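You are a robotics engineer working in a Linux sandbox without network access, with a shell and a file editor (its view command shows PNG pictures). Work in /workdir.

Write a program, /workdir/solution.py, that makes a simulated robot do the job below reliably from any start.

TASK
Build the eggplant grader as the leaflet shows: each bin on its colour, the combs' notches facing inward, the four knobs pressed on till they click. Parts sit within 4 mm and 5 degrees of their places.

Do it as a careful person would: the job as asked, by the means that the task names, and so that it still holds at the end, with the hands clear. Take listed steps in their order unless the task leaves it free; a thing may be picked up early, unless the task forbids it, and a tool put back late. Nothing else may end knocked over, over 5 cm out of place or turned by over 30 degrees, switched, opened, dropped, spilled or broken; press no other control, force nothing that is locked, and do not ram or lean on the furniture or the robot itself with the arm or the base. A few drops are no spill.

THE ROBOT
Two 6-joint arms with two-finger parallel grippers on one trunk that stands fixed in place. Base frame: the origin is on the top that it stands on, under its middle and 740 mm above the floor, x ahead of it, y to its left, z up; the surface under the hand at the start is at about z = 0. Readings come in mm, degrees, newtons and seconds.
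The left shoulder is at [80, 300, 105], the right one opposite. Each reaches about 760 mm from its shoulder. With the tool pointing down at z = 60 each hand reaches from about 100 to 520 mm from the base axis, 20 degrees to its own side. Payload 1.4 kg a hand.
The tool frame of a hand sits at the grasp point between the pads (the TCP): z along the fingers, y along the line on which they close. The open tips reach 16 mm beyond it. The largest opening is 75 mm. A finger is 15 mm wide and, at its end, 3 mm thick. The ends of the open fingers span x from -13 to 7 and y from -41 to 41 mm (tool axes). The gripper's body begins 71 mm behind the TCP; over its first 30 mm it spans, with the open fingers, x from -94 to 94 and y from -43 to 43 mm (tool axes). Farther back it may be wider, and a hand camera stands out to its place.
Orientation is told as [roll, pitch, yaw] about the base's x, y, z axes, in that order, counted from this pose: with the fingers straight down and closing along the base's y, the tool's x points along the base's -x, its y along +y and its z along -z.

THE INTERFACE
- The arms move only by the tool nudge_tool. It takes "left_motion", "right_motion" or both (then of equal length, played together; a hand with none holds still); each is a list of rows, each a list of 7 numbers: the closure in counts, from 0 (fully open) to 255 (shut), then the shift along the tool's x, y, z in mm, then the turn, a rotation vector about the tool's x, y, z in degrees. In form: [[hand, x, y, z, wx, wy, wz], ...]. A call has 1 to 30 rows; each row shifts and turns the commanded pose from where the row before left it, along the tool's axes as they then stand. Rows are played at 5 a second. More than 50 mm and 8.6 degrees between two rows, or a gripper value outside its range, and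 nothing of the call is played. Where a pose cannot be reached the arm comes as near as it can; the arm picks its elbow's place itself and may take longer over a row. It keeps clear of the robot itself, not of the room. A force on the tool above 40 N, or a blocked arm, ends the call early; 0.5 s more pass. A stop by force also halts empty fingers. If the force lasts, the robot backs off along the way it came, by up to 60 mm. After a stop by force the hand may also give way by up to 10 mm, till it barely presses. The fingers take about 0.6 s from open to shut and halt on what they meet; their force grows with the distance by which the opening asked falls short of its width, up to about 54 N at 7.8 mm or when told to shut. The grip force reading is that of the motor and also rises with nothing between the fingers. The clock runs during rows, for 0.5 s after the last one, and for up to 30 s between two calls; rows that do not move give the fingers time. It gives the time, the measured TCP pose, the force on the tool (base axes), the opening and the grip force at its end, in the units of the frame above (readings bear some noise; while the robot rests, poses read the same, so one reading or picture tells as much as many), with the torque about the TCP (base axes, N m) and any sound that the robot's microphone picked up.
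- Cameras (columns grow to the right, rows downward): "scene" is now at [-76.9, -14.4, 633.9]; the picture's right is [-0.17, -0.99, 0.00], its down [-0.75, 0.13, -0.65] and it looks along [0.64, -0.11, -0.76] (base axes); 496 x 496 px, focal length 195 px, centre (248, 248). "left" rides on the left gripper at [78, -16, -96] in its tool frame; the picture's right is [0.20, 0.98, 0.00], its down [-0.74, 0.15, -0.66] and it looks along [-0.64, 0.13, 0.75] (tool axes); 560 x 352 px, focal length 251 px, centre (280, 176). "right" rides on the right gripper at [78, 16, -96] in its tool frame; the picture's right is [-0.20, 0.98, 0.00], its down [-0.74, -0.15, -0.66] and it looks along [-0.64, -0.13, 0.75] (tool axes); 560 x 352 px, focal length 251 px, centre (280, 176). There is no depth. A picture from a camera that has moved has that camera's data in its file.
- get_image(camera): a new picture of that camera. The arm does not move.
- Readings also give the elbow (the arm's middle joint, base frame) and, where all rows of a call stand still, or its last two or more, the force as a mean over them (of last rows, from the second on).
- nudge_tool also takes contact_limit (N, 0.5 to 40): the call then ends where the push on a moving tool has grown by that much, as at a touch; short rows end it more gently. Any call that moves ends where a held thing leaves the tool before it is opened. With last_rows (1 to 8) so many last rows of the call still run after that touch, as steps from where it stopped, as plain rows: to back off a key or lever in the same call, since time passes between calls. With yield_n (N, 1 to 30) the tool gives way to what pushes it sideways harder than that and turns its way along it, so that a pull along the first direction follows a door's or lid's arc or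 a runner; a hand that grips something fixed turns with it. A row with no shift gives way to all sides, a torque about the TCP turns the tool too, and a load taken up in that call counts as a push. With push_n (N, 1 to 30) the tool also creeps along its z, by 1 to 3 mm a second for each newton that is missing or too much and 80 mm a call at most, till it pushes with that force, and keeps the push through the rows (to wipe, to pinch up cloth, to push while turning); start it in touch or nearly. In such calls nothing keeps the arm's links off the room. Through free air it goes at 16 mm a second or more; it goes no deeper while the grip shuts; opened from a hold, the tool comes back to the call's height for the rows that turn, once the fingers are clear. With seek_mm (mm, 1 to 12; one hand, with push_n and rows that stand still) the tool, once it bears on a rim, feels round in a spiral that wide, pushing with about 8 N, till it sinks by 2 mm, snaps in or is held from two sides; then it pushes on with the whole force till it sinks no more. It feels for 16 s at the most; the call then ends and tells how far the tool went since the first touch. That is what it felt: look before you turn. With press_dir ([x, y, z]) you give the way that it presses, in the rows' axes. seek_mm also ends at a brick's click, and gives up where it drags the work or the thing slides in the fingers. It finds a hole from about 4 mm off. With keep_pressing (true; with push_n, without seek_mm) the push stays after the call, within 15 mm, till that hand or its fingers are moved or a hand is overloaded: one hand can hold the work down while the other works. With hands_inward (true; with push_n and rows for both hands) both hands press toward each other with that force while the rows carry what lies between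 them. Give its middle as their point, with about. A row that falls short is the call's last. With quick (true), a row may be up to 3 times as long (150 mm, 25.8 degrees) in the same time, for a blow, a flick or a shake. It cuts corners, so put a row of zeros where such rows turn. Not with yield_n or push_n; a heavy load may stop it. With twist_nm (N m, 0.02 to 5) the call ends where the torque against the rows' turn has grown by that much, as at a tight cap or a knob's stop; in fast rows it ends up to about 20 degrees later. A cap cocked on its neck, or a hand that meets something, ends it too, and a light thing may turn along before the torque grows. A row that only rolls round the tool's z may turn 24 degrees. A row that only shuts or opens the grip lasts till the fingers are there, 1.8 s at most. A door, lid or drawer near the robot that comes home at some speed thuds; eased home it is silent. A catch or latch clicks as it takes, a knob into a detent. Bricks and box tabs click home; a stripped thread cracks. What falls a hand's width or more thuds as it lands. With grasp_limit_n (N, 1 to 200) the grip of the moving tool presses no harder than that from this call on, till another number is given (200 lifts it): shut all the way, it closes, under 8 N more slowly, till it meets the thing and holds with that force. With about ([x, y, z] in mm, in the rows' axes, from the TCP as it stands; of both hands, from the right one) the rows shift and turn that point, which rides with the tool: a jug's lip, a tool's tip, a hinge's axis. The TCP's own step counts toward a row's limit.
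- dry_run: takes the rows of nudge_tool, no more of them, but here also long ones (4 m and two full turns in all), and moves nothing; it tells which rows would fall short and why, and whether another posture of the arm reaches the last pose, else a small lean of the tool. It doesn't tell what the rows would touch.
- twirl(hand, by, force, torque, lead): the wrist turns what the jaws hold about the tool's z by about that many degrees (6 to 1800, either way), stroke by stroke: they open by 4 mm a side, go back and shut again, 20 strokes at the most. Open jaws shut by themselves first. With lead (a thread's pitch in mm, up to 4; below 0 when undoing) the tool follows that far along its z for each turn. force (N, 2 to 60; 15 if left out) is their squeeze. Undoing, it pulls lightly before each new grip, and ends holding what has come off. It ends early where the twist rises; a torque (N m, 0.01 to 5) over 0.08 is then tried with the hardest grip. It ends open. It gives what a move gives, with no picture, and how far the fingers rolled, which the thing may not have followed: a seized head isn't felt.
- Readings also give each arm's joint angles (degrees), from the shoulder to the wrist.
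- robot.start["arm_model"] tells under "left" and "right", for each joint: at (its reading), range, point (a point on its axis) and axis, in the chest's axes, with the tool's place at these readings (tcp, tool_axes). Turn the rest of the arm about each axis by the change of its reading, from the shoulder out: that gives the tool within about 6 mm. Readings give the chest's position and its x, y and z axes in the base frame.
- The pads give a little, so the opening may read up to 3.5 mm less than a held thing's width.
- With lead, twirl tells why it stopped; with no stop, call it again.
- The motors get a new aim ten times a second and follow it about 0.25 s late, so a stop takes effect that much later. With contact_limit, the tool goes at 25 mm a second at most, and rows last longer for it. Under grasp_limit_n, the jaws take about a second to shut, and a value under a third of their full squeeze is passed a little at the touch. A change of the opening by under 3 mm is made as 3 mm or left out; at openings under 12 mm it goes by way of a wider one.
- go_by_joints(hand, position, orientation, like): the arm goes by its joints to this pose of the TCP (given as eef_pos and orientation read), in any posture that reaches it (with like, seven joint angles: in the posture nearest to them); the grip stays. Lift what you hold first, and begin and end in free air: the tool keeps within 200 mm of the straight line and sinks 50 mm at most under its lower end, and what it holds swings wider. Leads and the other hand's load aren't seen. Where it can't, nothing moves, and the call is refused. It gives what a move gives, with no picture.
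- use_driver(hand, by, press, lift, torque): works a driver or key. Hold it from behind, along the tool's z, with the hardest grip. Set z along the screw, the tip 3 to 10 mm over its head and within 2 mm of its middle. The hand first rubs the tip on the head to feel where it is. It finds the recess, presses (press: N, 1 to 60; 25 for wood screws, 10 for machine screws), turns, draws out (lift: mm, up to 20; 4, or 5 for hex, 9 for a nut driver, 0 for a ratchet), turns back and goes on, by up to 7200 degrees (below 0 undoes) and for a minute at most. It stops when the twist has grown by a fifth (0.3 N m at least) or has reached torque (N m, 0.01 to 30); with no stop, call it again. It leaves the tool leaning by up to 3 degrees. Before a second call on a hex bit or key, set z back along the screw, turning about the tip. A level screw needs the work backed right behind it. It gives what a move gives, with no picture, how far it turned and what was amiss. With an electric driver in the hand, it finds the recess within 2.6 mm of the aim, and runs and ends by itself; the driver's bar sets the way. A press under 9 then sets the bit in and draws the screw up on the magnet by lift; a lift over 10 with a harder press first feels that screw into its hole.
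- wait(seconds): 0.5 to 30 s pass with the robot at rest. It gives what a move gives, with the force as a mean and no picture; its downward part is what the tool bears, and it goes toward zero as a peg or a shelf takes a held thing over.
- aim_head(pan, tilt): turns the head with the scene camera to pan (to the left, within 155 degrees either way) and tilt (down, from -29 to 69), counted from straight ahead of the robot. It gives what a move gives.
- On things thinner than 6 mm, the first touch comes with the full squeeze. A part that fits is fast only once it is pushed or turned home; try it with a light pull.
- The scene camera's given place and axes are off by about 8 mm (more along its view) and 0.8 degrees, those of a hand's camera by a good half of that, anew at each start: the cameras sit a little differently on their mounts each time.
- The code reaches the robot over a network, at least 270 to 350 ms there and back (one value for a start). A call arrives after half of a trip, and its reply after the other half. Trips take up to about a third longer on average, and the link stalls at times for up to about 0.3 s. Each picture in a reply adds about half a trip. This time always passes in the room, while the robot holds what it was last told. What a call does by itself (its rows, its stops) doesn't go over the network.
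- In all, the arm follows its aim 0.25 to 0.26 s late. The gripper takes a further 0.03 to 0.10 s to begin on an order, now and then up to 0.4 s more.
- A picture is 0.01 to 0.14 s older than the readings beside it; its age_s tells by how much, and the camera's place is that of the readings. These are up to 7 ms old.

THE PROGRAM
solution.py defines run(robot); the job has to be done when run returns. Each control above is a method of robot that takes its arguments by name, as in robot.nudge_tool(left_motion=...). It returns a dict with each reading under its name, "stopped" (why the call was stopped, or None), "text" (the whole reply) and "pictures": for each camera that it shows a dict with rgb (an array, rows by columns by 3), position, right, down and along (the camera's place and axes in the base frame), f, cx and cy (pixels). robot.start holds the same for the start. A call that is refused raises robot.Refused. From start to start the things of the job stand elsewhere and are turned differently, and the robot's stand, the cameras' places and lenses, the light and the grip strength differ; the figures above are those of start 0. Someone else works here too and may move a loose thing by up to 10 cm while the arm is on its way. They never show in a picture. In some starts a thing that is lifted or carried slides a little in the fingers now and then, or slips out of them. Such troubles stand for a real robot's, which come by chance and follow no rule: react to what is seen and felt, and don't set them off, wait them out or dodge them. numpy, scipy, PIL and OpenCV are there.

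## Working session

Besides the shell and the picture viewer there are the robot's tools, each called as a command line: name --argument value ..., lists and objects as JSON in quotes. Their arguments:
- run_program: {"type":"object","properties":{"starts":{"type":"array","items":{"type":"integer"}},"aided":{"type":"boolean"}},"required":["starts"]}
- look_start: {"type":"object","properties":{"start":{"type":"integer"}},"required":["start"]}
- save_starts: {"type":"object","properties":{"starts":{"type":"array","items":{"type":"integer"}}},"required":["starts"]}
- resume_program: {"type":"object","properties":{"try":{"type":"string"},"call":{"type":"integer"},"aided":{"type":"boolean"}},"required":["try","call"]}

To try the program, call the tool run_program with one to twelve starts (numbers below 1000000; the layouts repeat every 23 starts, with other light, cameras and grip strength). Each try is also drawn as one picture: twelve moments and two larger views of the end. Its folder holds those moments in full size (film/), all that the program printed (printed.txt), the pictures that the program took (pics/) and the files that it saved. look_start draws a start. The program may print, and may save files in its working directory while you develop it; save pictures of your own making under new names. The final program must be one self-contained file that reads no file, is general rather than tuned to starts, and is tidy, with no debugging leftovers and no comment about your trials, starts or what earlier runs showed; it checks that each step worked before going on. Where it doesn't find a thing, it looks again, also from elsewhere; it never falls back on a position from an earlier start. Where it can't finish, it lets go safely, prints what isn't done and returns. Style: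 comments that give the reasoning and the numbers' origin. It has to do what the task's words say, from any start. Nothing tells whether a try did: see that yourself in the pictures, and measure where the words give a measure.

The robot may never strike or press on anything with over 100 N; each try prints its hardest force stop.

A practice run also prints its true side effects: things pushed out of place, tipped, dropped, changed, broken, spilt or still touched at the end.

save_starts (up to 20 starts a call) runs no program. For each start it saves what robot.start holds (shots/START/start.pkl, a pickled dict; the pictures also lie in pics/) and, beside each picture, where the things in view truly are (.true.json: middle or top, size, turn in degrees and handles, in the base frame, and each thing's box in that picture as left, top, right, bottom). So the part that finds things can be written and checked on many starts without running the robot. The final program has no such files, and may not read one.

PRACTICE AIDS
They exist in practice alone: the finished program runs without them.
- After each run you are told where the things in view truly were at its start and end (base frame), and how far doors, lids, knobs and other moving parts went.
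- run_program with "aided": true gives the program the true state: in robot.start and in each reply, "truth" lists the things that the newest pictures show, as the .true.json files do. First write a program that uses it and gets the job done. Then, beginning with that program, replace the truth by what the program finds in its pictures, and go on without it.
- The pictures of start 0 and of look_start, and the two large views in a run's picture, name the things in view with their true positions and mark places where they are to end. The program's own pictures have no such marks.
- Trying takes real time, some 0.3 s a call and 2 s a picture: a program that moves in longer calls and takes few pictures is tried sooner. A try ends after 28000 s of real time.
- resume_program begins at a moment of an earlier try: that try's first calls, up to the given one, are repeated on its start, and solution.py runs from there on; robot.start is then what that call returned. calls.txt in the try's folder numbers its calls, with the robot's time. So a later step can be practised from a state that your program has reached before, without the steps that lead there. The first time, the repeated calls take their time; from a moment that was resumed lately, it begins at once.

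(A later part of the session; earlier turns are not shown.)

```bash
cd /workdir && cat dev/p65_grips.py dev/p70_plan.py
```

```text
# ---------------------------------------------------------------------------
# How the parts may be held, and where they belong
# ---------------------------------------------------------------------------

PINCH = 9.0                  # the pads hold best this far beyond the TCP
BACK_OFF = 45.0              # a hand comes and goes this far along its fingers
LEANS = np.arange(-52.5, 53, 7.5)
HALF_TURN = flat(0, 0, 180)


def backed(T, distance=BACK_OFF):
    return T @ pose((0, 0, -distance))


def raised(T, height):
    return T + height * (pose(UP) - np.eye(4))


def placed(T, balls):
    """Centres (..., n, 3) of balls that ride with the poses T (..., 4, 4)."""
    return balls[:, :3] @ np.swapaxes(T[..., :3, :3], -1, -2) + T[..., None, :3, 3]


class Grips:
    """The tool poses, in a part's axes, at which it can be pinched, each with a cost."""

    def __init__(self, shape, pinches, width, wide, alike=(np.eye(4), HALF_TURN)):
        """pinches: (point, direction of closing, cost); wide: the opening to come with;
        alike: the turns that leave the part looking the same."""
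        self.width, self.wide, self.alike = width, wide, np.array(alike)
        self.loose = max(width + 8, 13.0)         # smaller openings are reached by way of a wider one
        poses, costs = [], []
        for point, across, cost in pinches:
            for y in (across, -across):
                for lean in LEANS:
                    z = rot(y, lean) @ unit(y * y[2] - UP)
                    poses.append(pose(point - PINCH * z, np.c_[np.cross(y, z), y, z]))
                    costs.append(cost + (lean / 45) ** 2)
        poses, room = np.array(poses), np.inf
        for hand in HANDS:
            balls = hand_balls(hand, wide)
            for back in (0, 15, 30):
                far = shape.distance(placed(backed(poses, back), balls), balls[:, 3] + 12)
                room = np.minimum(room, (far - 1.15 * balls[:, 3]).min(1))
        self.poses = poses[room > 2.5]
        self.costs = (costs + ramp(room, 6, 2.5))[room > 2.5]
        corners = shape.hull()
        edges = [dotted([a, b], 10) for a in corners for b in corners if (b > a).sum() == 1 and (b >= a).all()]
        self.outline = np.unique(np.concatenate(edges), axis=0)


def bin_grips(shape):
    """By a wall, which slopes by 2 degrees: the gap between two bins is too narrow for a finger."""
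    pinches = []
    for k in (-1, 1):
        pinches += [(np.array([k * 26.35, y, 30]), rot("y", 2 * k)[:, 0], abs(y) / 40) for y in (-30, -15, 0, 15, 30)]
        pinches += [(np.array([x, k * 73.8, 30]), rot("x", -2.4 * k)[:, 1], 2.0) for x in (-10, 0, 10)]
    return Grips(shape, pinches, 3.0, 24.0)


def comb_grips(shape, colour):
    """Below the pockets; the farther from the middle, the more its weight twists it in the fingers."""
    pinches = [(np.array([0, y, COMB_TOP[colour] - 21]), np.eye(3)[0], (y / 28) ** 2) for y in range(-50, 51, 10)]
    return Grips(shape, pinches, 16.0, 34.0, [np.eye(4)])


def rod_grips(shape):
    pinches = [(np.array([0.0, y, 0]), rot("y", roll)[:, 0], (y / 25) ** 2 + (roll / 45) ** 2)
               for y in (-30, -15, 0, 15, 30) for roll in range(-40, 41, 10)]
    return Grips(shape, pinches, 2 * ROD_RADIUS, 22.0,
                 [pose(R=rot("z", end) @ rot("y", roll)) for end in (0, 180) for roll in range(-80, 81, 10)])


def keeper_grips(shape):
    pinches = [(np.array([0, y, z]), np.eye(3)[0], (y / 40) ** 2 + (z - 8.5) / 4)
               for y in range(-60, 61, 15) for z in (8.5, 10, 11.5)]
    return Grips(shape, pinches, 16.0, 34.0)


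def knob_grips(shape):
    pinches = [(z * UP, rot("z", yaw)[:, 0], (z - 9) / 4) for yaw in range(0, 180, 15) for z in (9, 10.5, 12)]
    return Grips(shape, pinches, 2 * KNOB_RADIUS, 36.0, [flat(0, 0, yaw) for yaw in range(0, 360, 15)])


# The part's ends (across, along, up; from their places) before and after one of them goes in,
# and how far off (across, along) that end may be for it.
Stage = namedtuple("Stage", "hover sunk window")


class Seat:
    """Where a part belongs: a pose in its parent's axes."""

    def __init__(self, parent, T, depth, ends, window=(1.0, 1.0), slide=0.0, lift=None):
        """depth: how far the part sinks after it can first touch; ends: [(point of the part, what takes it)];
        slide: how far short of its stop the first end may go in; lift: height at which it is in the open."""
        self.parent, self.T, self.depth, self.ends = parent, T, depth, ends
        self.window, self.slide, self.lift = np.array(window), slide, lift or depth + 20
        self.roomy = min(window) > 2 and not slide

    def points(self):
        return np.array([point for point, _ in self.ends], float)

    def relative(self):
        return self.T

    def pose(self):
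        return self.parent.pose() @ self.relative() if self.parent else self.relative()

    def _axes(self):
        """Level axes: across, along (from the first end to the last) and up."""
        along = unit(self.pose()[:3, 1] * [1, 1, 0]) * (-1 if self.ends[0][0][1] > 0 else 1)
        return np.c_[np.cross(along, UP), along, UP]

    def miss(self, T):
        """How far from their places the ends are with the part at T."""
        return (apply(T, self.points()) - apply(self.pose(), self.points())) @ self._axes()

    def missed_by(self, miss):
        """The part's pose at which its ends are that far from their places."""
        T = self.pose()
        ends = apply(T, self.points())
        to = ends + miss @ self._axes().T
        R = turn(np.degrees(np.cross(unit(ends[-1] - ends[0]), unit(to[-1] - to[0])))) @ T[:3, :3]
        return pose(to[0] - R @ self.points()[0], R)

    def stages(self):
        """A long part goes in one end first, so that only one thing at a time has to be hit.

        Where it can, that end enters short of its stop and then slides up against it, which frees
        the other end lengthwise; the sides then guide it down like the blades of scissors.
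        """
        def at(slide, heights, lowest):
            return np.array([(0, slide, max(self.depth + height, lowest)) for height in heights[:len(self.ends)]])

        if self.roomy:
            return [Stage(at(0, (2, 2), 0.5), at(0, (-5, -5), 0.5), self.window)]
        beyond = -4.0 * (self.slide > 0)           # the soft wrist makes half a newton of this
        stages = [Stage(at(self.slide, (2, 11), 0.5), at(self.slide, (-5.5, 3.5), -0.5), self.window),
                  Stage(at(beyond, (-6.5, 2.5), 0.5), at(beyond, (-14, -5.5), -0.5), self.window)]
        return stages[:len(self.ends)]

    def ends_in(self, T):
        """How many of the ends, from the first on, have gone in with the part at T."""
        return int(np.cumprod(self.miss(T)[:, 2] < max(self.depth - 2.7, 3.0)).sum())


class RodSeat(Seat):
    """Between a pocket of the tall comb and the one across from it, wherever the combs stand."""

    def __init__(self, base, combs, number):
        # A rod is round, so it finds its pocket from some millimetres off.
        ends = [((0, -ROD_HALF, 0), combs[0]), ((0, ROD_HALF, 0), combs[1])]
        super().__init__(base, None, POCKET_DEPTH, ends, (3.0, 4.0), 4.5)
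        self.pockets = [(comb, (POCKET_BACK, k * POCKETS[comb.colour][number], COMB_TOP[comb.colour] - POCKET_DEPTH + ROD_RADIUS))
                        for comb, k in zip(combs, (1, -1))]

    def relative(self):
        a, b = (apply(comb.relative(), pocket) for comb, pocket in self.pockets)
        along = unit(b - a)
        across = unit(np.cross(along, UP))
        return pose((a + b) / 2, np.c_[across, along, np.cross(across, along)])


class Hunt:
    """Where an opening may truly be, given the spots at which a part has failed to go in."""

    SPOTS = np.mgrid[-3:3.1:0.25, -3:3.1:0.25].reshape(2, -1).T

    def __init__(self, window):
        self.window = window
        self.odds = (1 + (self.SPOTS ** 2).sum(1)) ** -2.5      # pictures place it within a millimetre, mostly

    def _hits(self, landings):
        return np.exp(-0.7 * cdist(landings / self.window, self.SPOTS / self.window) ** 3)

    def aim(self):
        return self.SPOTS[(self._hits(self.SPOTS) @ self.odds).argmax()]

    def failed(self, landing):
        self.odds = self.odds * (1 - 0.9 * self._hits(landing[None])[0])


# ---------------------------------------------------------------------------
# Planning: keeping clear, routes, views and grasps
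# ---------------------------------------------------------------------------

FREE_AREA = ((-330, 640), (-570, 480))     # clear of the walls; so is the table around things that lie beyond
TRAVEL_GAP = 15.0                          # mm: more than a moving arm strays from its path
REST = np.array([0.0, -33.0, 104.0, 63.0, 90.0, 0.0])      # the hand drawn in, 260 mm up
JOINT_WEIGHT = np.array([7.0, 7.0, 6.0, 3.5, 3.5, 2.0])    # about the mm that a degree moves the hand

Move = namedtuple("Move", "cost arm grasp alike seat")


class Planner:
    def __init__(self, world):
        self.world, self.random = world, world.random

    def clearance(self, arm, q, opening=None, ignore=(), floor=0.0, others=None):
        """For joint angles (n, 6): the least distance from the arm and its load to anything, up to 30 mm.

        others: the balls of the other arm, if not as it stands.
        """
        world, q = self.world, np.reshape(q, (-1, 6))
        if len(q) > 200:
            return np.concatenate([self.clearance(arm, part, opening, ignore, floor, others)
                                   for part in np.array_split(q, len(q) // 200 + 1)])
        hand = hand_balls(arm.name, opening or arm.opening())
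        if arm.held and arm.held not in ignore:
            load = apply(arm.held.relative(), arm.held.grips.outline)
            hand = np.r_[hand, np.c_[load, np.zeros(len(load))]]
        T, points, axes = arm.chain(q)
        links, in_hand = link_balls(points, axes), placed(T, hand)
        centres = np.concatenate([links[:, 2:, :3], in_hand], 1)
        radii = np.r_[link_balls(*chain(arm.name, REST)[1:])[2:, 3] + 8, hand[:, 3] + 4 * (hand[:, 3] > 0)]
        things = [t for t in world.known() if t.parent is not arm and t not in ignore]
        bodies = [(t.shape, t.pose()) for t in things] + [(world.stand, np.eye(4))]
        hulls = [apply(T, shape.hull()) for shape, T in bodies]
        area = np.array(FREE_AREA, float).T
        for t in world.known():
            if not t.parent and t.name != "leaflet":
                corners = apply(t.pose(), t.shape.hull())[:, :2]
                area = np.array([np.minimum(area[0], corners.min(0) - 65), np.maximum(area[1], corners.max(0) + 65)])
        inside = np.minimum(centres[..., :2] - area[0], area[1] - centres[..., :2]).min(-1)
        above = centres[..., 2] - floor * (np.arange(len(radii)) > 2)      # the upper arm cannot rise
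        room = np.minimum(np.minimum(above, inside) - radii, 30.0)
        for (shape, T), hull in zip(bodies, hulls):
            low, high = hull.min(0), hull.max(0)
            near = np.nonzero(centres[..., 2] - radii < high[2] + 30)
            some, reach = centres[near], radii[near[1]] + 30
            rows = ((some[:, :2] > low[:2] - reach[:, None]) & (some[:, :2] < high[:2] + reach[:, None])).all(1)
            near, reach = (near[0][rows], near[1][rows]), reach[rows]
            room[near] = np.minimum(room[near], shape.distance(apply(inv(T), some[rows]), reach) - reach + 30)
        room = room.min(1)
        # The robot refuses poses that come near itself.
        own = np.linalg.norm(in_hand[:, ::3, None] - links[:, None, :6, :3], axis=3) - hand[::3, 3, None] - links[:, None, :6, 3]
        others = world.other(arm).balls() if others is None else others
        others = others[(others[:, 3] > 0) | (np.arange(len(others)) % 4 == 0)]
        rows = (radii > 0) | (np.arange(len(radii)) % 4 == 0)
        apart = cdist(centres[:, rows].reshape(-1, 3), others[:, :3]) - others[:, 3]
        apart = apart.min(1).reshape(len(q), rows.sum()) - radii[rows]
        return np.minimum(room, np.minimum(own.min((1, 2), initial=99) - 5, apart.min(1) - 5))

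    # --- routes

    def route(self, arm, goal, floor=0.0):
        """Corners of a path in joint space that keeps clear, or None.  It may begin and end in a tight spot."""
        start = arm.joints()
        ends = fk(arm.name, [start, goal])[:, :3, 3]
        tight = self.clearance(arm, [start, goal], floor=floor)

        def free(q):
            far = cdist(fk(arm.name, q)[:, :3, 3], ends)
            return self.clearance(arm, q, floor=floor) >= np.minimum(TRAVEL_GAP, (tight - 2 + 0.2 * far).min(1))

        def passable(a, b):
            q = np.linspace(a, b, int(sweep(arm.name, a, b) / 9) + 3)
            return free(q[2::5]).all() and free(q).all()

        if passable(start, goal):
            return [goal]
        for count, width in ((60, 1.0), (250, 2.0)):
            nodes = start + self.random.uniform(-0.4, 1.4, (count, 1)).clip(0, 1) * (goal - start)
            nodes[:, 1:4] += self.random.uniform(0, 0.9, (count, 1)) * (REST - nodes)[:, 1:4]
            nodes += width * self.random.normal(size=(count, 6)) * [4, 4, 4, 6, 6, 8]
            nodes = nodes[joint_room(nodes) > 2]
            nodes = np.r_[[start, goal], nodes[self.clearance(arm, nodes, floor=floor) > TRAVEL_GAP + 5]]
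            lengths = cdist(nodes * JOINT_WEIGHT, nodes * JOINT_WEIGHT) + 60
            lengths[0, 1] = lengths[1, 0] = np.inf
            checked = set()
            for _ in range(count):                 # only the edges of the shortest path so far are checked
                before, path = dijkstra(lengths, indices=0, return_predecessors=True)[1], [1]
                while before[path[0]] >= 0:
                    path.insert(0, before[path[0]])
                if len(path) == 1:
                    break
                for a, b in zip(path, path[1:]):
                    if (a, b) not in checked and not passable(nodes[a], nodes[b]):
                        lengths[a, b] = lengths[b, a] = np.inf
                        break
                    checked.add((a, b))
                else:
                    return list(nodes[path[1:]])
        return None

    def way_out(self, arm, T, least):
        """The tool pose straight above T, by least or more, from which the arm can best travel."""
        heights = least + np.arange(0, 90, 10.0)
        q = arm.solve(np.array([raised(T, height) for height in heights]))
        count = max(int(np.cumprod(joint_room(q) > 1).sum()), 1)
        room = self.clearance(arm, np.nan_to_num(q[:count]))
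        return raised(T, heights[np.argmax(np.minimum(room, TRAVEL_GAP + 3) - 0.02 * heights[:count])])

    # --- views

    def views(self, arm, target, distances, gap=TRAVEL_GAP + 5, **options):
        """Joint angles, in the clear, at which the target lies in the picture's free half, beyond the fingers."""
        count, picture = 5000, arm.picture
        pixels = self.random.uniform([picture.centre[0] - 110, 50], [picture.centre[0] + 110, 130], (count, 2))
        cameras = np.tile(np.eye(4), (count, 1, 1))
        cameras[:, :3, :3] = Rotation.from_quat(self.random.normal(size=(count, 4))).as_matrix()
        sight = np.einsum("nij,nj->ni", cameras[:, :3, :3], unit(picture.rays(pixels)))
        cameras[:, :3, 3] = target - sight * self.random.uniform(*distances, (count, 1))
        q = arm.solve(cameras[sight[:, 2] < -0.2] @ inv(arm.lens()))
        q = q[(joint_room(q) > 4) & (np.abs(q[:, 0]) < 100)]
        return q[self.clearance(arm, q, **options) >= gap] if len(q) else q

    def blur(self, eye, thing, ends):
        """For each (point, other thing): how unsure a picture leaves the point's place on the other (3 x 3)."""
        world = self.world
        outline = world.outline(eye, [thing] + [other for other in {other for _, other in ends} if other])
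        known = np.diag(spread(4, 4, 3, 3) ** -2)

        def unsure(what, frame):
            rows = outline.body == world.numbers([what])[0]
            return np.linalg.inv(outline.information(rows, frame) + known)[:3, :3]

        frames = [inv(eye.camera()) @ pose(apply(thing.pose(), point)) for point, _ in ends]
        return np.array([unsure(thing, frame) + (unsure(other, frame) if other else 0)
                         for frame, (_, other) in zip(frames, ends)])

    def best_view(self, arm, views, thing, ends, besides=None):
        """Which of these views adds most to what the camera besides shows."""
        given = np.linalg.inv(self.blur(besides, thing, ends)) if besides else 0

        def rate(q):
            with arm.imagined_at(q):
                unsure = np.linalg.inv(np.linalg.inv(self.blur(arm, thing, ends)) + given)
            way = np.linalg.norm((q - arm.joints()) * JOINT_WEIGHT)
            return np.einsum("nii,i->", unsure, [1, 1, 0.4]) * (1 + way / 1500)

        return sorted(views[:40], key=rate)

    # --- grasps

    def _strain(self, arm, tools, lift):
        """A cost for working at these tool poses, by the nearness of joint stops; infinite if out of reach."""
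        room = np.min([joint_room(arm.solve(T)) for T in (tools, backed(tools), raised(tools, lift))], 0)
        return np.where(room > 3, 2 * ramp(room, 18, 3) ** 2, np.inf)

    def _crowding(self, arm, tools, part, opening):
        """A cost for the nearness of other things to the hand, at these poses and on the way there."""
        q = arm.solve(np.array([backed(tools, back) for back in (0, 20, BACK_OFF)]))
        with self.world.other(arm).imagined_at(REST):
            others = self.world.other(arm).balls()[:3]
        room = self.clearance(arm, q, opening, [part], floor=-8, others=others).reshape(3, -1).min(0)
        balls = hand_balls(arm.name, opening)
        lowest = (placed(tools, balls)[..., 2] - 1.2 * balls[:, 3]).min(1)
        return np.where((room > 2) & (lowest > 1), 2 * ramp(room, 9, 2), np.inf)

    def _costs(self, arm, part, T, seat):
        """Costs [alike, grasp] of taking a part from T to a seat, the things around left aside."""
        grips = part.grips
        there = seat.pose() @ grips.alike[:, None] @ grips.poses
        # A rod that was taken from one side and is put down from the other has its fingers askew.
        askew = (there[..., 2, 1] / 0.6) ** 2 + np.where(there[..., 2, 2] > -0.5, np.inf, 0)
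        return grips.costs + self._strain(arm, T @ grips.poses, 35) + self._strain(arm, there, seat.lift) + askew

    def ease(self, part, T, seat):
        return min(self._costs(arm, part, T, seat).min() for arm in self.world.arms)

    def direct(self, part, T, seat, banned=()):
        """The cheapest Move that takes a part from T to a seat in one grasp, or None."""
        grips, moves = part.grips, []
        for arm in self.world.arms:
            costs = self._costs(arm, part, T, seat)
            for other, grasp in banned:
                if other is arm:
                    costs += 3 * np.exp(-np.linalg.norm(grips.poses[:, :3, :3] - grasp[:3, :3], axis=(1, 2)) ** 2 / 0.2)
            usable = np.argsort(costs.min(0))[:min(np.isfinite(costs.min(0)).sum(), 250)]
            if not len(usable):
                continue
            costs = costs[:, usable] + self._crowding(arm, T @ grips.poses[usable], part, grips.wide)
            best = np.argsort(costs, axis=None)[:min(np.isfinite(costs).sum(), 250)]
            if not len(best):
                continue
            alike, grasp = np.unravel_index(best, costs.shape)
            there = seat.pose() @ grips.alike[alike] @ grips.poses[usable[grasp]]
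            total = costs[alike, grasp] + self._crowding(arm, there, part, grips.loose)
            k = total.argmin()
            if np.isfinite(total[k]):
                moves.append(Move(total[k], arm, grips.poses[usable[grasp[k]]], grips.alike[alike[k]], seat))
        return min(moves, key=lambda move: move.cost, default=None)

    def free_spots(self, part, count=400):
        """Seats for a part on the table, with room around."""
        world, height = self.world, -part.shape.low[2]
        spots = np.array([flat(*v, height) for v in self.random.uniform([110, -480, 0], [540, 380, 360], (count, 3))])
        points = placed(spots, part.grips.outline)
        room = np.min([shape.distance(apply(inv(T), points), 40).min(1) for shape, T in
                       [(t.shape, t.pose()) for t in world.known() if t is not part] + [(world.stand, np.eye(4))]], 0)
        room = np.minimum(room, (np.array(FREE_AREA)[:, 1] - 30 - points[..., :2]).min((1, 2)))
        return [Seat(None, T, 0.0, [((0, 0, 0), None)], (12.0, 12.0))
                for T in spots[(room > 25) & (points[..., 0].min(1) > 40)]]

    def move(self, part, seat, banned=()):
        """The next Move toward a seat: there, or to a spot on the table from which it can be taken anew."""
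        T = part.pose()
        best = self.direct(part, T, seat, banned)
        if best and best.cost < 6:
            return best

        def promise(spot):
            return self.ease(part, T, spot) + self.ease(part, spot.pose(), seat)

        spots = self.free_spots(part, 3000 if len(part.grips.alike) < 3 else 100)
        for hope, k in sorted((promise(spot), k) for k, spot in enumerate(spots))[:12]:
            if best and hope + 4 > best.cost:
                break
            first, second = self.direct(part, T, spots[k], banned), self.direct(part, spots[k].pose(), seat)
            if first and second and (not best or first.cost + second.cost + 4 < best.cost):
                best = first._replace(cost=first.cost + second.cost + 4)
        return best
```

```bash
cd /workdir && cat dev/p80_survey.py dev/p85_fitter.py dev/p90_job.py
```

```text
# ---------------------------------------------------------------------------
# Getting about, and finding out where everything is
# ---------------------------------------------------------------------------

class Mishap(Exception):
    """A step did not go as planned."""


class Scout:
    """Moves the arms through free air and looks for things."""

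    def __init__(self, world, planner):
        self.world, self.planner = world, planner

    def floor(self):
        """Height up to which things may stand that are not yet found, or that someone has moved."""
        return max([35.0] + [t.shape.high[2] + 10 for t in self.world.things if not t.found()])

    def travel(self, arm, goal):
        for _ in range(3):
            corners = self.planner.route(arm, goal, self.floor())
            if corners is None:
                raise Mishap(f"no free way for the {arm.name} arm")
            if arm.run_through(corners):
                return
            if arm.held and arm.width < arm.held.grips.width - 5:
                raise Mishap(f"the {arm.held.name} slipped out")
        raise Mishap(f"the {arm.name} arm is blocked")

    def rest(self, arm, swing=0.0):
        """Draw the hand in and up, swung outward by so many degrees."""
        goal = REST + [swing if arm.name == "left" else -swing, 0, 0, 0, 0, 0]
        if np.abs(arm.joints() - goal)[1:].max() > 3:
            self.travel(arm, np.r_[np.clip(arm.joints()[0], -30, 30), REST[1:]])
        if abs(arm.joints()[0] - goal[0]) > 3:
            arm.run_through([goal])

    def visit(self, arm, views):
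        """Go to the first of these views that there is a way to; false if there is none."""
        for q in views[:4]:
            with suppress(Mishap):
                self.travel(arm, q)
                return True
        return False

    def find_missing(self, eye, least):
        """Search the eye's picture for all that is not yet found; true if nothing is missing then."""
        world = self.world
        for thing in world.things:
            if not thing.parent and not thing.found():
                world.find(eye, thing, least=least)
        return len(world.known()) == len(world.things)

    def overview(self, least):
        """Look over the table with the scene camera, with the arms swung this way and that."""
        world = self.world
        for swing in (65, -25, 30):
            for arm in world.arms:
                self.rest(arm, swing)
            world.look(world.head)
            if self.find_missing(world.head, least):
                break
        for arm in world.arms:
            self.rest(arm)

    def tune(self, arm, base):
        """Learn how the camera sits on the hand, and from looks at the base how the arm errs."""
        world, planner = self.world, self.planner
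        for opening in (FULL_OPENING, 15, 45):
            arm.open_to(opening)
            world.sight_fingers(arm)
        good = 0
        for _ in range(6):
            # At first the hand may be some centimetres from where it is read.
            views = planner.views(arm, base.pose()[:3, 3], (300, 420), floor=max(self.floor(), 110 if good else 150))
            if good:
                views = views[np.argsort(-np.linalg.norm(views[:8] - arm.joints(), axis=1))]
            else:
                views = planner.best_view(arm, views, base, [((0, 0, 0), None)])
            if self.visit(arm, views):
                world.snap(arm)
                good += world.align(arm, base) > GOOD_SHARE
            if good == 3:
                return self.rest(arm)
        raise Mishap(f"the {arm.name} hand's camera does not show the base")

    def nearest_first(self, point):
        return sorted(self.world.arms, key=lambda arm: np.linalg.norm(ARM_AXIS[arm.name] - point))

    def look_at(self, point, thing=None, arms=None):
        """Take a picture of a point on the table, or a thing there, from close by.  Gives the arm used."""
        for arm in arms or self.nearest_first(point):
            self.rest(self.world.other(arm))
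            views = self.planner.views(arm, point, (200, 340), floor=max(self.floor(), 60))
            if thing:
                ends = [(end, None) for end in (thing.shape.low, thing.shape.high)]
                views = self.planner.best_view(arm, views, thing, ends)
            else:
                views = sorted(views[:12], key=lambda q: np.linalg.norm((fk(arm.name, q) @ arm.lens())[:2, 3] - point[:2]))
            if self.visit(arm, views):
                self.world.look(arm)
                return arm
        return None

    def confirm(self, thing):
        """Check from close by what was found from afar; forget it if it is not there."""
        world = self.world
        for _ in range(2):
            family = world.family(thing)
            main = family[len(family) // 2]
            arm = self.look_at(apply(main.pose(), (main.shape.low + main.shape.high) / 2), main)
            if not arm:
                continue
            for other in world.known():
                if not other.parent and not other.confirmed:
                    other.confirmed = world.verify(arm, other)
            self.find_missing(arm, 0.7)
            if thing.confirmed:
                return
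        thing.anchor = None

    def survey(self):
        """Find everything that is not yet found, and confirm it."""
        world = self.world
        spots = [np.array([x, y, 0.0]) for y in (-480, 330, -220, 60) for x in (200, 480)]
        for attempt in range(3 * len(spots) + len(world.things)):
            doubtful = [t for t in world.known() if not t.parent and not t.confirmed]
            if doubtful:
                self.confirm(doubtful[0])
            elif len(world.known()) < len(world.things):
                spots = spots[1:] + spots[:1]
                arm = self.look_at(spots[-1])
                if arm:
                    self.find_missing(arm, 0.65 if attempt < 2 * len(spots) else FOUND_SCORE)
            else:
                return
        raise Mishap("not found: " + ", ".join(t.name for t in world.things if not t.found()))


# ---------------------------------------------------------------------------
# Picking a part up and putting it into its seat
# ---------------------------------------------------------------------------

class Fitter:
    def __init__(self, world, planner, scout):
        self.world, self.planner, self.scout = world, planner, scout

    def install(self, part, seat):
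        """Bring a part to its seat, by way of the table if it has to be taken anew."""
        banned = []
        for _ in range(8):
            move = self.planner.move(part, seat, banned)
            if not move:
                raise Mishap(f"the {part.name} cannot be taken to its place")
            if not self.pick(part, move):
                continue
            self.put(part, move.arm, move.seat)
            if move.seat is seat and self.sits(part, seat):
                return
        raise Mishap(f"the {part.name} does not stay in its place")

    def sits(self, part, seat):
        miss = seat.miss(part.pose())
        if np.abs(miss[:, :2]).max() > 3 or np.abs(miss[:, 2]).max() > 3.5:
            return False
        if seat.T is not None:
            part.rests_at(seat.T[2, 3])
        return True

    def pick(self, part, move):
        """Take a part and lift it.  False if it turned out to lie elsewhere."""
        world, scout, arm, grips = self.world, self.scout, move.arm, part.grips
        scout.rest(world.other(arm))
        arm.open_to(grips.wide)
        planned = part.pose()
        scout.travel(arm, arm.solve(backed(planned @ move.grasp)))
        for back in (22, 8):
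            world.look(arm)
            shift, angle = gap(part.pose(), planned)
            if part.missed or shift > 12 or angle > 6 and part.period > 1:
                return False
            arm.go(backed(part.pose() @ move.grasp, back), step=6)
        arm.settle(part.pose() @ move.grasp, 1.0, tries=3)
        arm.open_to(0)
        if not -5 < arm.width - grips.width < 2:
            raise Mishap(f"the fingers missed the {part.name}")
        self._take_hold(arm, part, move)
        arm.go(self.planner.way_out(arm, arm.pose(), 30), step=6, free=False)
        world.look(arm)
        return True

    def _take_hold(self, arm, part, move):
        """Believe that the part goes with the hand, squared up between the pads."""
        part.attach(arm, inv(move.alike))
        arm.held, grasp = part, move.alike @ move.grasp
        part.loosen([0.5, 3, 0.5, 2, 0.7, 2])

        def off(x):
            T = part.relative(x) @ grasp
            return np.r_[apply(T, PINCH * UP)[1] / 0.3, T[[0, 2], 1] / np.radians(0.7)]

        self.world.belief.require(off, part.block)

    def _tool_for(self, part, seat, miss):
        return seat.missed_by(miss) @ inv(part.relative())

    def _post_watcher(self, arm, part, seat):
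        """Bring the other hand's camera to where it best shows what the arm's own cannot."""
        watcher, planner = self.world.other(arm), self.planner
        now, hover = arm.joints(), seat.stages()[0].hover
        home = self._tool_for(part, seat, 0 * hover)
        busy = [arm.balls()]
        for T in (home, backed(home)):
            with arm.imagined_at(np.where(np.isnan(arm.solve(T)), now, arm.solve(T))):
                busy.append(arm.balls())
        ends = apply(seat.pose(), seat.points()) + (seat.depth if len(seat.ends) == 1 else 0) * UP
        size = np.ptp(ends, axis=0).max()
        watcher.open_to(15)
        views = np.concatenate([planner.views(watcher, target, (135 + 0.2 * size, 260 + 0.4 * size), others=np.concatenate(busy))
                                for target in (ends.mean(0), ends[0], ends[-1])])
        with arm.imagined_at(arm.solve(self._tool_for(part, seat, hover))):
            views = planner.best_view(watcher, self.world.random.permutation(views), part, seat.ends, arm)
        if not self.scout.visit(watcher, views):
            return []
        # The end that shows better goes in first.
        blur = planner.blur(watcher, part, seat.ends)[:, 0, 0]
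        seat.ends = [seat.ends[k] for k in np.argsort(blur)]
        return [watcher]

    def put(self, part, arm, seat):
        world = self.world
        above = self._tool_for(part, seat, seat.stages()[0].hover[:1] * [0, 0, 1])
        self.scout.travel(arm, arm.solve(self.planner.way_out(arm, above, 16)))
        world.look(arm)
        eyes = ([] if seat.roomy else self._post_watcher(arm, part, seat)) + [arm]
        for eye in eyes[:-1]:
            world.look(eye)
        arm.go(self._tool_for(part, seat, seat.stages()[0].hover + 6 * UP), step=5)
        for eye in eyes[::-1]:
            world.look(eye)
        self._insert(part, arm, seat, eyes[0])
        self._seat(part, arm, seat)
        self._let_go(part, arm, seat)
        for eye in eyes[::-1]:
            world.look(eye)
        arm.go(self.planner.way_out(arm, arm.pose(), 0), free=False)

    def _insert(self, part, arm, seat, eye):
        """Get each end of the part into its opening.

        The wrist is too soft to slide a part about on a rim, so one that lands there is lifted and aimed anew.
        """
        stages = seat.stages()
        hunts = [Hunt(stage.window) for stage in stages]
        end = 0
        for _ in range(16):
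            stage, aside = stages[end], np.zeros((len(seat.ends), 3))
            aside[end:, :2] = hunts[end].aim()
            if end and seat.slide:
                arm.go(self._tool_for(part, seat, stage.hover + aside), step=2.5, free=False)
            else:
                self._hover(part, arm, seat, end, stage.hover + aside, eye)
            # The arm gives about 1 mm to the newton, so these few millimetres press only lightly.
            arm.go(self._tool_for(part, seat, stage.sunk + aside), step=2.5, free=False)
            self._touched(part, seat)
            self.world.look(eye)
            done = seat.ends_in(part.pose())
            if done == len(seat.ends):
                return
            done = min(done, len(stages) - 1)
            if done == end:
                hunts[end].failed((seat.miss(part.pose()) - stage.hover)[end, :2])
            end = done
        raise Mishap(f"the {part.name} does not go into its place")

    def _hover(self, part, arm, seat, end, miss, eye):
        """Hold one end right over its opening.  Friction stops the joints a little differently each time."""
        looked = False
        for count in range(24):
            off = (seat.miss(part.pose()) - miss)[end]
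            if max(np.hypot(*off[:2] / seat.window), abs(off[2]) / 3) > 0.4 + 0.02 * count:
                arm.go(self._tool_for(part, seat, miss), step=4)
                looked = False
            elif looked or not seat.parent:
                return
            else:
                self.world.look(eye)
                looked = True

    def _touched(self, part, seat):
        part.loosen(SLIP)
        for taker in {taker for _, taker in seat.ends if taker}:
            taker.loosen(taker.give)

    def _seat(self, part, arm, seat):
        """Lower the part all the way, and keep it in the middle of its play."""
        for _ in range(3):
            arm.go(self._tool_for(part, seat, np.zeros((1, 3))), step=3, free=False)
            if np.abs(seat.miss(part.pose())).max() < 1.5:
                break
            arm.go(self._tool_for(part, seat, 2.5 * UP[None]), step=3)

    def _let_go(self, part, arm, seat):
        arm.open_to(part.grips.loose)
        arm.held = None
        self._touched(part, seat)
        part.attach(seat.parent)
        part.loosen(spread(0.7, 1.0, 0.7, 0.4))
        arm.go(backed(arm.pose(), 30), step=6)


# ---------------------------------------------------------------------------
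# The job
# ---------------------------------------------------------------------------

class Job:
    def __init__(self, robot):
        self.world = world = World(robot)
        self.planner = Planner(world)
        self.scout = Scout(world, self.planner)
        self.fitter = Fitter(world, self.planner, self.scout)

        def part(name, shape, grips, colour=None, **search):
            thing = world.add(name, shape, **search)
            thing.grips, thing.colour = grips, colour
            return thing

        # Big things come first: what is found is masked in the search for the rest.
        self.leaflet = world.add("leaflet", leaflet_shape(), grain=6, period=360)
        self.base = world.add("base", base_shape(), grain=6, period=360)
        self.base.give = spread(0.3, 0, 0, 0.1)
        grips = bin_grips(bin_shape("red"))
        self.bins = [part(f"{colour} bin", bin_shape(colour), grips, colour, grain=5) for colour in CELLS]
        holder = world.add("comb holder", holder_shape(), period=360)
        self.combs = []
        for colour, T in (("green", flat(-27, 0, 0, HOLDER_FLOOR)), ("white", flat(27, 0, 180, HOLDER_FLOOR))):
            shape = comb_shape(colour)
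            self.combs.append(part(f"{colour} comb", shape, comb_grips(shape, colour), colour))
            self.combs[-1].put(holder, T, [0.8, 2, 0.2, 0.2, 0.3, 0.4])
            self.combs[-1].give = np.array([0.4, 0.4, 0.05, 0.05, 1.2, 0.2])       # it rocks in its slot
        rack = world.add("rod rest", rack_shape(), grain=3)
        grips = rod_grips(rod_shape())
        self.rods = [part("rod", rod_shape(), grips, grain=3) for _ in RACK_SLOTS]
        for rod, x in zip(self.rods, RACK_SLOTS):
            rod.put(rack, pose((x, 0, RACK_HEIGHT)), [0.7, 2, 0.2, 0.1, 0.1, 0.3])
        grips = keeper_grips(keeper_shape())
        self.keepers = [part("keeper bar", keeper_shape(), grips, grain=3.5) for _ in range(2)]
        grips = knob_grips(knob_shape())
        self.knobs = [part("knob", knob_shape(), grips, grain=2.5, period=1) for _ in range(4)]

    def prepare(self):
        world, scout = self.world, self.scout
        for arm in world.arms:             # straight up and back from the table
            arm.run_through([np.r_[arm.joints()[0], REST[1:]]])
        scout.overview(0.62)
        for thing in (self.leaflet, self.base):
            if not thing.found():
                raise Mishap(f"the {thing.name} is not to be seen")
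            thing.confirmed = True
        for arm in world.arms:
            scout.tune(arm, self.base)
        world.look(world.head)
        scout.survey()

    def build(self):
        for step in (self.fit_bins, self.fit_combs, self.fit_rods, self.fit_keepers, self.fit_knobs):
            step()

    def fit_bins(self):
        """From the far end on: each is held by the wall that faces the cells still empty."""
        base = self.base
        store = np.mean([part.pose()[:3, 3] for part in self.bins], 0)
        for part in self.bins[::1 if apply(inv(base.pose()), store)[0] > 0 else -1]:
            ends = [((0, y, 0), base) for y in (-BIN_FOOT[1], BIN_FOOT[1])]
            seat = Seat(base, flat(CELLS[part.colour], 0, 0, BOARD), RIB_HEIGHT, ends, (2.5, 2.5), lift=BIN_HEIGHT + 15)
            self.fitter.install(part, seat)

    def fit_combs(self):
        for part, side in zip(self.combs, (-1, 1)):
            T = flat(side * SLOT, 0, 90 + 90 * side, BOARD)
            ends = [((0, y, 0), self.base) for y in (-90, 90)]
            self.fitter.install(part, Seat(self.base, T, RAIL_TOP - BOARD, ends, (1.0, 3.0), 2.5))

    def fit_rods(self):
        self.fill([RodSeat(self.base, self.combs, number) for number in range(4)], self.rods)

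    def fit_keepers(self):
        self.fill([Seat(comb, pose(COMB_TOP[comb.colour] * UP), PIN_LENGTH, [((0, y, 0), comb) for y in (-PIN, PIN)])
                   for comb in self.combs], self.keepers)

    def fit_knobs(self):
        self.fill([Seat(comb, pose((0, y, COMB_TOP[comb.colour] + KEEPER_HEIGHT)), PIN_LENGTH - KEEPER_HEIGHT,
                        [((0, 0, 0), comb)]) for comb in self.combs for y in (-PIN, PIN)], self.knobs)

    def fill(self, seats, parts):
        """Put parts that are all alike into seats, the pair that is easiest to reach first."""
        seats, parts = list(seats), list(parts)
        while seats:
            ease = np.array([[self.planner.ease(part, part.pose(), seat) for seat in seats] for part in parts])
            rows, columns = linear_sum_assignment(np.minimum(ease, 20))
            k = ease[rows, columns].argmin()
            self.fitter.install(parts.pop(rows[k]), seats.pop(columns[k]))
```

```bash
cd /workdir && cat dev/debug.py dev/x_all.py dev/sim.py dev/t_sim.py dev/see.py dev/draw.py dev/t_evo.py; ls runs
```

```text
# ===== development only =====
import pickle, time, os, traceback
np.set_printoptions(precision=1, suppress=True, linewidth=200)
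exec(open('/workdir/dev/draw.py').read())
DBG = dict(n=0, calls=0, t0=time.time(), pics=0)
def log(*a):
    print('[%d p%d %.0fs]' % (DBG['calls'], DBG['n'], time.time() - DBG['t0']), *a, file=DBG.setdefault('f', open('log.txt', 'a')), flush=True)
def state(w):
    own = w.things + w.arms
    return dict(x=w.belief.x.copy(), P=w.belief.P.copy(),
                things=[(own.index(t.parent) if t.parent else None, t.anchor, t.confirmed, t.missed) for t in w.things],
                arms=[dict({k: np.copy(getattr(a, k)) for k in ('read', 'moments', 'lead', 'lag', 'command', 'given_mount')}, width=a.width, closure=a.closure,
                           command_known=a.command_known, held=own.index(a.held) if a.held else None) for a in w.arms], head=w.head.picture.camera)
def set_state(w, s):
    own = w.things + w.arms
    w.belief.x, w.belief.P = s['x'].copy(), s['P'].copy()
    for t, (p, a, c, m) in zip(w.things, s['things']):
        t.parent, t.anchor, t.confirmed, t.missed = (None if p is None else own[p]), a, c, m
    for a, d in zip(w.arms, s['arms']):
        for k, v in d.items(): setattr(a, k, v)
        a.held = None if d['held'] is None else own[d['held']]
    w.head.picture.camera = s['head']
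def begin(robot, resume=None):
    '''resume: (run folder name, calls)'''
    spy = Spy(robot)
    if resume:
        d = '/workdir/runs/' + resume[0]
        spy.start = pickle.load(open(d + '/start.pkl' if os.path.exists(d + '/start.pkl') else '/workdir/shots/%s/start.pkl' % d.split('start')[1], 'rb'))
    pickle.dump({k: v for k, v in spy.start.items()}, open('start.pkl', 'wb'))
    job = Job(spy)
    if resume:
        f = d + ('/after_%03d.pkl' % resume[1] if len(resume) == 2 else '/snap/%03d_after.pkl' % resume[2])
        set_state(job.world, pickle.load(open(f, 'rb'))); DBG['calls'] = resume[1]
    return job
def checkpoint(w):
    pickle.dump(state(w), open('after_%03d.pkl' % DBG['calls'], 'wb'))
class Spy:
    def __init__(s, r): s.r = r; s.start = r.start; s.Refused = r.Refused
    def __getattr__(s, name):
        def call(**k):
            DBG['calls'] += 1
            r = getattr(s.r, name)(**k); DBG['last'] = r
            if r.get('stopped') or 'out of reach' in r['text'] or r.get('sound'): log('CALL', name, r.get('stopped'), r.get('sound'), r['text'][:300].replace('\n', ' | '))
            return r
        return call
def wrap_method(cls, name, after=None, before=None):
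    f = getattr(cls, name)
    def g(self, *a, **k):
        if before: before(self, *a, **k)
        r = f(self, *a, **k)
        if after: after(self, r, *a, **k)
        return r
    setattr(cls, name, g)
def _snap(w, r, eye):
    DBG['n'] += 1
    os.makedirs('snap', exist_ok=True)
    d = DBG['last']['pictures'][eye.name]
    pickle.dump(dict(state=state(w), eye=eye.name, pic=d, calls=DBG['calls'], truth=DBG['last'].get('truth')), open('snap/%03d.pkl' % DBG['n'], 'wb'))
def _after(w, eye):
    pickle.dump(state(w), open('snap/%03d_after.pkl' % DBG['n'], 'wb'))
def short(t): return t.name.replace(' ', '')[:7]
TRUE_NAME = {'bin': 'size bin', 'comb': ('tall comb', 'short comb'), 'rod': 'grading rod', 'bar': 'keeper bar', 'knob': 'push knob'}
def versus(w, part, truth):
    '''true middle in the base's axes, estimate minus truth'''
    if isinstance(truth, dict): truth = truth.get('things')
    for t in truth or []:
        if t['name'] == 'grader base': DBG['base'] = t
    if not truth or 'base' not in DBG or not part.found(): return ''
    B = flat(*DBG['base']['centre'][:2], DBG['base']['yaw']); mine = inv(w.things[1].pose()) @ part.pose()
    mid = apply(mine, (part.shape.low + part.shape.high) / 2)
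    c = [(np.linalg.norm(apply(inv(B), t['centre']) - mid), i) for i, t in enumerate(truth) if t['name'] in TRUE_NAME[part.name.split()[-1]]]
    if not c or min(c)[0] > 40: return ''
    t = truth[min(c)[1]]; true = apply(inv(B), t['centre'])
    zs = apply(mine, part.shape.hull())[:, 2]
    return 'TRUE %s z%s tilt %s | est-true %s z %.1f %.1f' % (true, t['foot_top_z'], t['tilt'], mid - true, zs.min(), zs.max())
def _study(w, r, eye):
    for a in w.arms:
        if a.held: DBG['part'] = a.held
    v = versus(w, DBG['part'], DBG['last'].get('truth')) if 'part' in DBG else ''
    if v: log('        ', v)
    _after(w, eye); log('  look', eye.name, ' '.join(short(t) for t in w.things if t.seen), 'MISSED ' + ' '.join(short(t) for t in w.things if t.missed) if any(t.missed for t in w.things) else '')
def _find(w, r, eye, t, *a, **k):
    _after(w, eye)
    if r: log('  found', t.name, eye.name, '%.2f' % r, t.pose()[:3, 3], '%.0f' % yaw_of(t.pose()))
if not globals().get('OFFLINE'):
    wrap_method(World, 'snap', _snap)
    wrap_method(World, 'study', _study)
    wrap_method(World, 'find', _find)
    wrap_method(World, 'sight_fingers', lambda w, r, arm: (_after(w, arm), log('  fingers', arm.name, r, w.belief.x[arm.mount])))
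    wrap_method(World, 'align', lambda w, r, eye, t: (_after(w, eye), log('  align', eye.name, '%.2f' % r, w.belief.x[eye.offset], t.pose()[:3, 3])))
    wrap_method(World, 'verify', lambda w, r, eye, t: r and (_after(w, eye), log('  confirmed', t.name, t.pose()[:3, 3], '%.0f' % yaw_of(t.pose()))))
    wrap_method(Planner, 'route', lambda p, r, arm, goal, *a: log('  route', arm.name, None if r is None else len(r), fk(arm.name, goal)[:3, 3]))
    wrap_method(Mishap, '__init__', lambda e, r, *a: log('MISHAP', *a))
def tool_info(T):
    return 'lean %.0f' % np.degrees(np.arccos(-T[2, 2]))
def _go(a, r, T, **k):
    d = difference(a.pose(), T)
    log('    go', a.name, r, 'err', d, 'F', a.force, 'w %.1f' % a.width)
def _ends_in(s, r, T):
    log('   ENDS IN', r, s.miss(T).ravel())
if not globals().get('OFFLINE'):
    wrap_method(Fitter, 'install', before=lambda f, part, seat: log('INSTALL', part.name, part.pose()[:3, 3], '->', seat.pose()[:3, 3]))
    wrap_method(Planner, 'move', lambda p, r, part, seat, *a: log(' move', None if not r else '%s cost %.1f %s %s grasp %s %s' % (r.arm.name, r.cost, 'direct' if r.seat is seat else 'via %s' % r.seat.T[:2, 3], tool_info(part.pose() @ r.grasp), apply(r.grasp, PINCH * UP), tool_info(r.seat.pose() @ r.alike @ r.grasp))))
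    wrap_method(Arm, 'go', _go)
    wrap_method(Seat, 'ends_in', _ends_in)
    wrap_method(Fitter, '_hover', lambda f, r, part, arm, seat, end, miss, eye: log('   hover', end, 'aim', miss[end], 'is', seat.miss(part.pose()).ravel()))
    wrap_method(Fitter, '_take_hold', before=lambda f, arm, part, move: log('  held width %.1f' % arm.width, untwist(inv(arm.pose()) @ part.pose() @ move.grasp)))
    wrap_method(Fitter, 'sits', lambda f, r, part, seat: log(' SITS', part.name, r, seat.miss(part.pose()).ravel()))
    wrap_method(Fitter, 'install', lambda f, r, part, seat: pickle.dump(state(f.world), open('after_%03d.pkl' % DBG['calls'], 'wb')))
RESUME = ('017_start0', 86)
def run(robot):
    job = begin(robot, RESUME)
    try:
        if not RESUME:
            job.prepare()
            checkpoint(job.world)
        install = job.fitter.install
        def skip(part, seat):
            if not (part.parent is seat.parent and np.abs(seat.miss(part.pose())).max() < 3): install(part, seat)
        job.fitter.install = skip
        job.build()
        for arm in job.world.arms: job.scout.rest(arm)
    except Exception:
        print(traceback.format_exc()[-500:])
    print('calls', DBG['calls'], 'pics', DBG['n'], '%.0fs' % (time.time() - DBG['t0']))
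# offline stand-in for the robot: kinematics + own renderer, no physics.  exec after load.py
COL={'table':(125,128,126),'wood':(150,112,70),'yellow':(190,160,30),'orange':(190,90,30),'red':(170,40,45),'blue':(35,85,170),'green':(35,110,55),'white':(215,212,205),'black':(50,50,52),'steel':(220,222,222),'brown':(70,55,40),'robot':(20,20,22)}
COLS=np.array([COL[p] for p in PAINTS],float)
def true_layout(n):
    j=Job(Fake(n));w=j.world
    if os.path.exists(f'/workdir/layouts/{n%23}.pkl'):
        s=pickle.load(open(f'/workdir/layouts/{n%23}.pkl','rb'));own=w.things
        for t,T in zip(w.things,s): t.parent=None;t.anchor=T
        return j
    T=truth(n);get=lambda name:[t for t in T if t['name']==name]
    P=lambda t,d=0,z=0:flat(*t['centre'][:2],t['yaw']+d,z);Z=np.zeros(6)
    w.find(w.head,w.things[0]);w.belief.P*=0
    j.base.put(None,P(get('grader base')[0]),Z)
    for b,t in zip(j.bins,get('size bin')): b.put(None,P(t,0 if 0 else 0)@flat(0,0,0),Z)
    a,b=get('tall comb')[0],get('short comb')[0];c=(np.array(a['centre'])+b['centre'])/2;d=np.array(b['centre'])-a['centre']
    j.combs[0].parent.put(None,flat(c[0],c[1],np.degrees(np.arctan2(d[1],d[0]))),Z)
    r=np.array([t['centre'] for t in get('grading rod')]);r=r[r[:,0].argsort()];d=unit(r[-1]-r[0]);c=r[0]+46.2*d
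    j.rods[0].parent.put(None,flat(c[0],c[1],np.degrees(np.arctan2(d[1],d[0]))),Z)
    for b,t in zip(j.keepers,get('keeper bar')): b.put(None,P(t),Z)
    for b,t in zip(j.knobs,get('push knob')): b.put(None,P(t),Z)
    for t in w.things:
        if not t.found(): t.put(None,j.planner.free_spots(t,2000)[0].T,Z)
    for t in w.things:
        if t.parent: t.attach(None)
    return j
class Sim:
    class Refused(Exception): pass
    def __init__(s,n,err=1.0):
        s.start=Fake(n).start;s.j=true_layout(n);s.w=s.j.world;s.rng=np.random.default_rng(n);s.head=s.start['pictures']['scene']
        for a in s.w.arms:
            s.w.belief.x[a.offset]=err*s.rng.normal(size=6)*1.5;s.w.belief.x[a.mount]=err*s.rng.normal(size=6)*[2,2,4,.4,.4,.4];a.cmd=read_pose(s.start,a.name)
        s.w.belief.x[s.w.head.mount]=err*s.rng.normal(size=6)*[5,5,7,.6,.6,.6];s.worst=99
    def arm(s,h): return s.w.arms[HANDS.index(h)]
    def reply(s,text=''):
        r={'stopped':None,'text':text,'pictures':{}}
        for a in s.w.arms:
            T=fk(a.name,a.read);r[a.name+'_eef_pos']=T[:3,3];r[a.name+'_orientation']=Rotation.from_matrix(T[:3,:3]@DOWN).as_euler('xyz',degrees=True)
            r[a.name+'_joint angles']=np.zeros(7);r[a.name+'_width']=a.width;r[a.name+'_wrist_force']=[0,0,0]
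        return r
    def step(s,a):
        q=ik(a.name,a.cmd)
        if np.isnan(q).any() or (q<Q_LOW).any() or (q>Q_HIGH).any(): a.cmd=fk(a.name,a.read);return False
        lag=np.array(FRICTION_LAG)+s.rng.normal(size=6)*0.05
        a.read=np.clip(a.read,q-lag,q+lag);a.moments=weight_moments(a.name,a.read);return True
    def nudge_tool(s,left_motion=None,right_motion=None,**k):
        a=s.arm('left' if left_motion else 'right');rows=left_motion or right_motion;assert len(rows)<=30
        for row in rows:
            assert np.linalg.norm(row[1:4])<=50 and np.linalg.norm(row[4:])<=8.6 and 0<=row[0]<=255
            a.cmd=a.cmd@twist(np.array(row[1:]))
            if not s.step(a): return s.reply('out of reach')
            want=75*(1-row[0]/255)
            if a.held and want>a.held.grips.width: a.held.attach(None);a.held=None
            if not a.held and want<a.width-1:
                for t in s.w.things:
                    if hasattr(t,'grips') and want<t.grips.width and t.shape.distance(apply(inv(t.pose())@a.pose(),[(0,0,PINCH)]),9)[0]<2.5:
                        t.attach(a);a.held=t;break
            a.width=a.held.grips.width-1.5 if a.held else want
        return s.reply()
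    def go_by_joints(s,hand,position,orientation):
        a=s.arm(hand);a.cmd=pose(position,Rotation.from_euler('xyz',orientation,degrees=True).as_matrix()@DOWN);s.step(a);return s.reply()
    def wait(s,seconds): return s.reply()
    def get_image(s,camera):
        w=s.w;eye=w.head if camera=='scene' else s.arm(camera);p=eye.picture;C=eye.camera()
        rays=p.rays(np.stack(np.meshgrid(np.arange(p.width),np.arange(p.height)),-1)).reshape(-1,3)
        depth,paint,normal,owner=cast(list(zip(w._shapes(),inv(C)@w._poses())),rays)
        n=normal@C[:3,:3].T;n[owner<0]=UP
        rgb=COLS[paint]*(0.72+0.28*n[:,2]+0.1*n[:,0]+0.08*n[:,1])[:,None]
        hit=np.nonzero(owner==0)[0];L=apply(inv(w.things[0].pose())@C,rays[hit]*depth[hit,None])
        rgb[hit[(np.abs(wrap(L[:,1]-51,102))<35)&(np.abs(wrap(L[:,2]/.866-55,128))<25)&(L[:,2]<200)]]=(120,70,50)
        rgb=rgb.reshape(p.height,p.width,3).astype(np.float32)
        for b in w._blinds(eye):
            if b[2]>b[3]: cv2.fillConvexPoly(rgb,p.silhouette(b[:3]+0.8*b[3]*BALL_CORNERS),(30,30,30))
        rgb=(cv2.GaussianBlur(rgb,(0,0),0.8)+s.rng.normal(size=rgb.shape)*2).clip(0,255).astype(np.uint8)
        G=p.camera if camera=='scene' else fk(camera,eye.read)@eye.given_mount
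        return {'text':'','stopped':None,'pictures':{camera:dict(rgb=rgb,position=G[:3,3],right=G[:3,0],down=G[:3,1],along=G[:3,2],f=p.f,cx=p.centre[0]+.5,cy=p.centre[1]+.5)}}
# python3 dev/t_sim.py x_name start : run that experiment on the offline stand-in, in /tmp/sim/START
import glob,pickle,json,sys,os,shutil
for f in sorted(glob.glob('/workdir/dev/p[0-9]*.py')): exec(compile(open(f).read(),f,'exec'))
import time
class Fake:
    def __init__(s,n): s.start=pickle.load(open(f'/workdir/shots/{n}/start.pkl','rb'))
exec('def truth'+open('/workdir/dev/load.py').read().split('def truth')[1])
exec(compile(open('/workdir/dev/sim.py').read(),'sim.py','exec'))
n=int(sys.argv[2]);d=f'/tmp/sim/{n}';shutil.rmtree(d,ignore_errors=True);os.makedirs(d);os.chdir(d)
sim=Sim(n)
for f in ('debug',sys.argv[1]): exec(compile(open(f'/workdir/dev/{f}.py').read(),f,'exec'))
run(sim)
for t in sim.w.things[2:]:
    T=inv(sim.j.base.pose())@t.pose()
    if hasattr(t,'grips') and np.abs(T[:2,3]).max()<160: print(t.name,T[:3,3],'%.1f'%yaw_of(T),end='; ')
# see.py run scale n[b][r][@x0,y0,x1,y1] ...   b: belief before the picture, r: raw
exec(open('/workdir/dev/load.py').read())
out=[];sc=float(sys.argv[2])
for a in sys.argv[3:]:
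    a,_,crop=a.partition('@');j,eye=snap(sys.argv[1],int(a.strip('br')),'b' not in a)
    im=cv2.resize(eye.picture.rgb[...,::-1].astype(np.uint8),None,fx=sc,fy=sc,interpolation=cv2.INTER_CUBIC) if 'r' in a else overlay(j.world,eye,sc)
    if crop: c=(np.array(crop.split(','),float)*sc).astype(int);im=im[c[1]:c[3],c[0]:c[2]].copy()
    cv2.putText(im,a+eye.name,(3,14),0,.5,(0,255,255));out.append(im)
cv2.imwrite('/workdir/v/a.png',hcat(out,max(1,1900//out[0].shape[1])))
def hcat(ims,cols=99):
    h=max(i.shape[0] for i in ims);w=max(i.shape[1] for i in ims);cols=min(cols,len(ims))
    M=np.zeros(((len(ims)+cols-1)//cols*h,cols*w,3),np.uint8)
    for k,i in enumerate(ims): M[k//cols*h:k//cols*h+i.shape[0],k%cols*w:k%cols*w+i.shape[1]]=i
    return M
def overlay(world,eye,scale=2,balls=False):
    picture=eye.picture;known=world.known();C=eye.camera()
    im=cv2.resize(picture.rgb[...,::-1].astype(np.uint8),None,fx=scale,fy=scale,interpolation=cv2.INTER_CUBIC)
    want=[i for i,t in enumerate(known) if t.shape.edges or t.shape.rims]
    if not want: return im
    m=Matches(picture,list(zip(world._shapes(),inv(C)@world._poses())),want,world._blinds(eye));m.search(4)
    aim,sure=m.assign(np.zeros(len(m.pixels)),np.ones(len(m.pixels)))
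    for p,a,w in zip(m.pixels,m.across,sure):
        t=np.array([a[1],-a[0]])*1.1
        ends=[tuple(np.round(((p+k*t+0.5)*scale-0.5)*16).astype(int)) for k in (-1,1)]
        cv2.line(im,*ends,(0,255,0) if w>0.5 else (255,0,255),1,cv2.LINE_AA,4)
    if balls:
        for b in world._blinds(eye):
            if b[2]>b[3]: cv2.polylines(im,[picture.silhouette(b[:3]+b[3]*BALL_CORNERS)*scale],True,(0,200,255))
    return im
# t_evo.py run from to thing_index : pose of that thing in the base's axes before/after each picture
exec(open('/workdir/dev/load.py').read())
r=sys.argv[1];k=int(sys.argv[4])
for n in range(int(sys.argv[2]),int(sys.argv[3])+1):
    out=[]
    for after in (False,True):
        j,eye=snap(r,n,after);t=j.world.things[k]
        T=inv(j.base.pose())@t.pose()
        e=Rotation.from_matrix(T[:3,:3]).as_euler('xyz',degrees=True)
        out.append(np.r_[T[:3,3],e])
    C=j.world.belief.covariance(lambda x:(inv(j.base.pose(x))@t.pose(x))[:3,3],uses(t,j.base))
    print(n,eye.name[0],out[1],'d',out[1]-out[0],'sd',np.sqrt(np.diag(C)),'grasp',t.relative()[:3,3],'cam',eye.picture.camera[:3,3],(inv(j.base.pose())@eye.camera())[:3,3])
002_start1
004_start0
005_start0
006_start9
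007_start9
008_start0
009_start0
009_start9
010_start0
011_start0
012_start0
013_start0
014_start0
015_start0
016_start0
017_start0
018_start0
```

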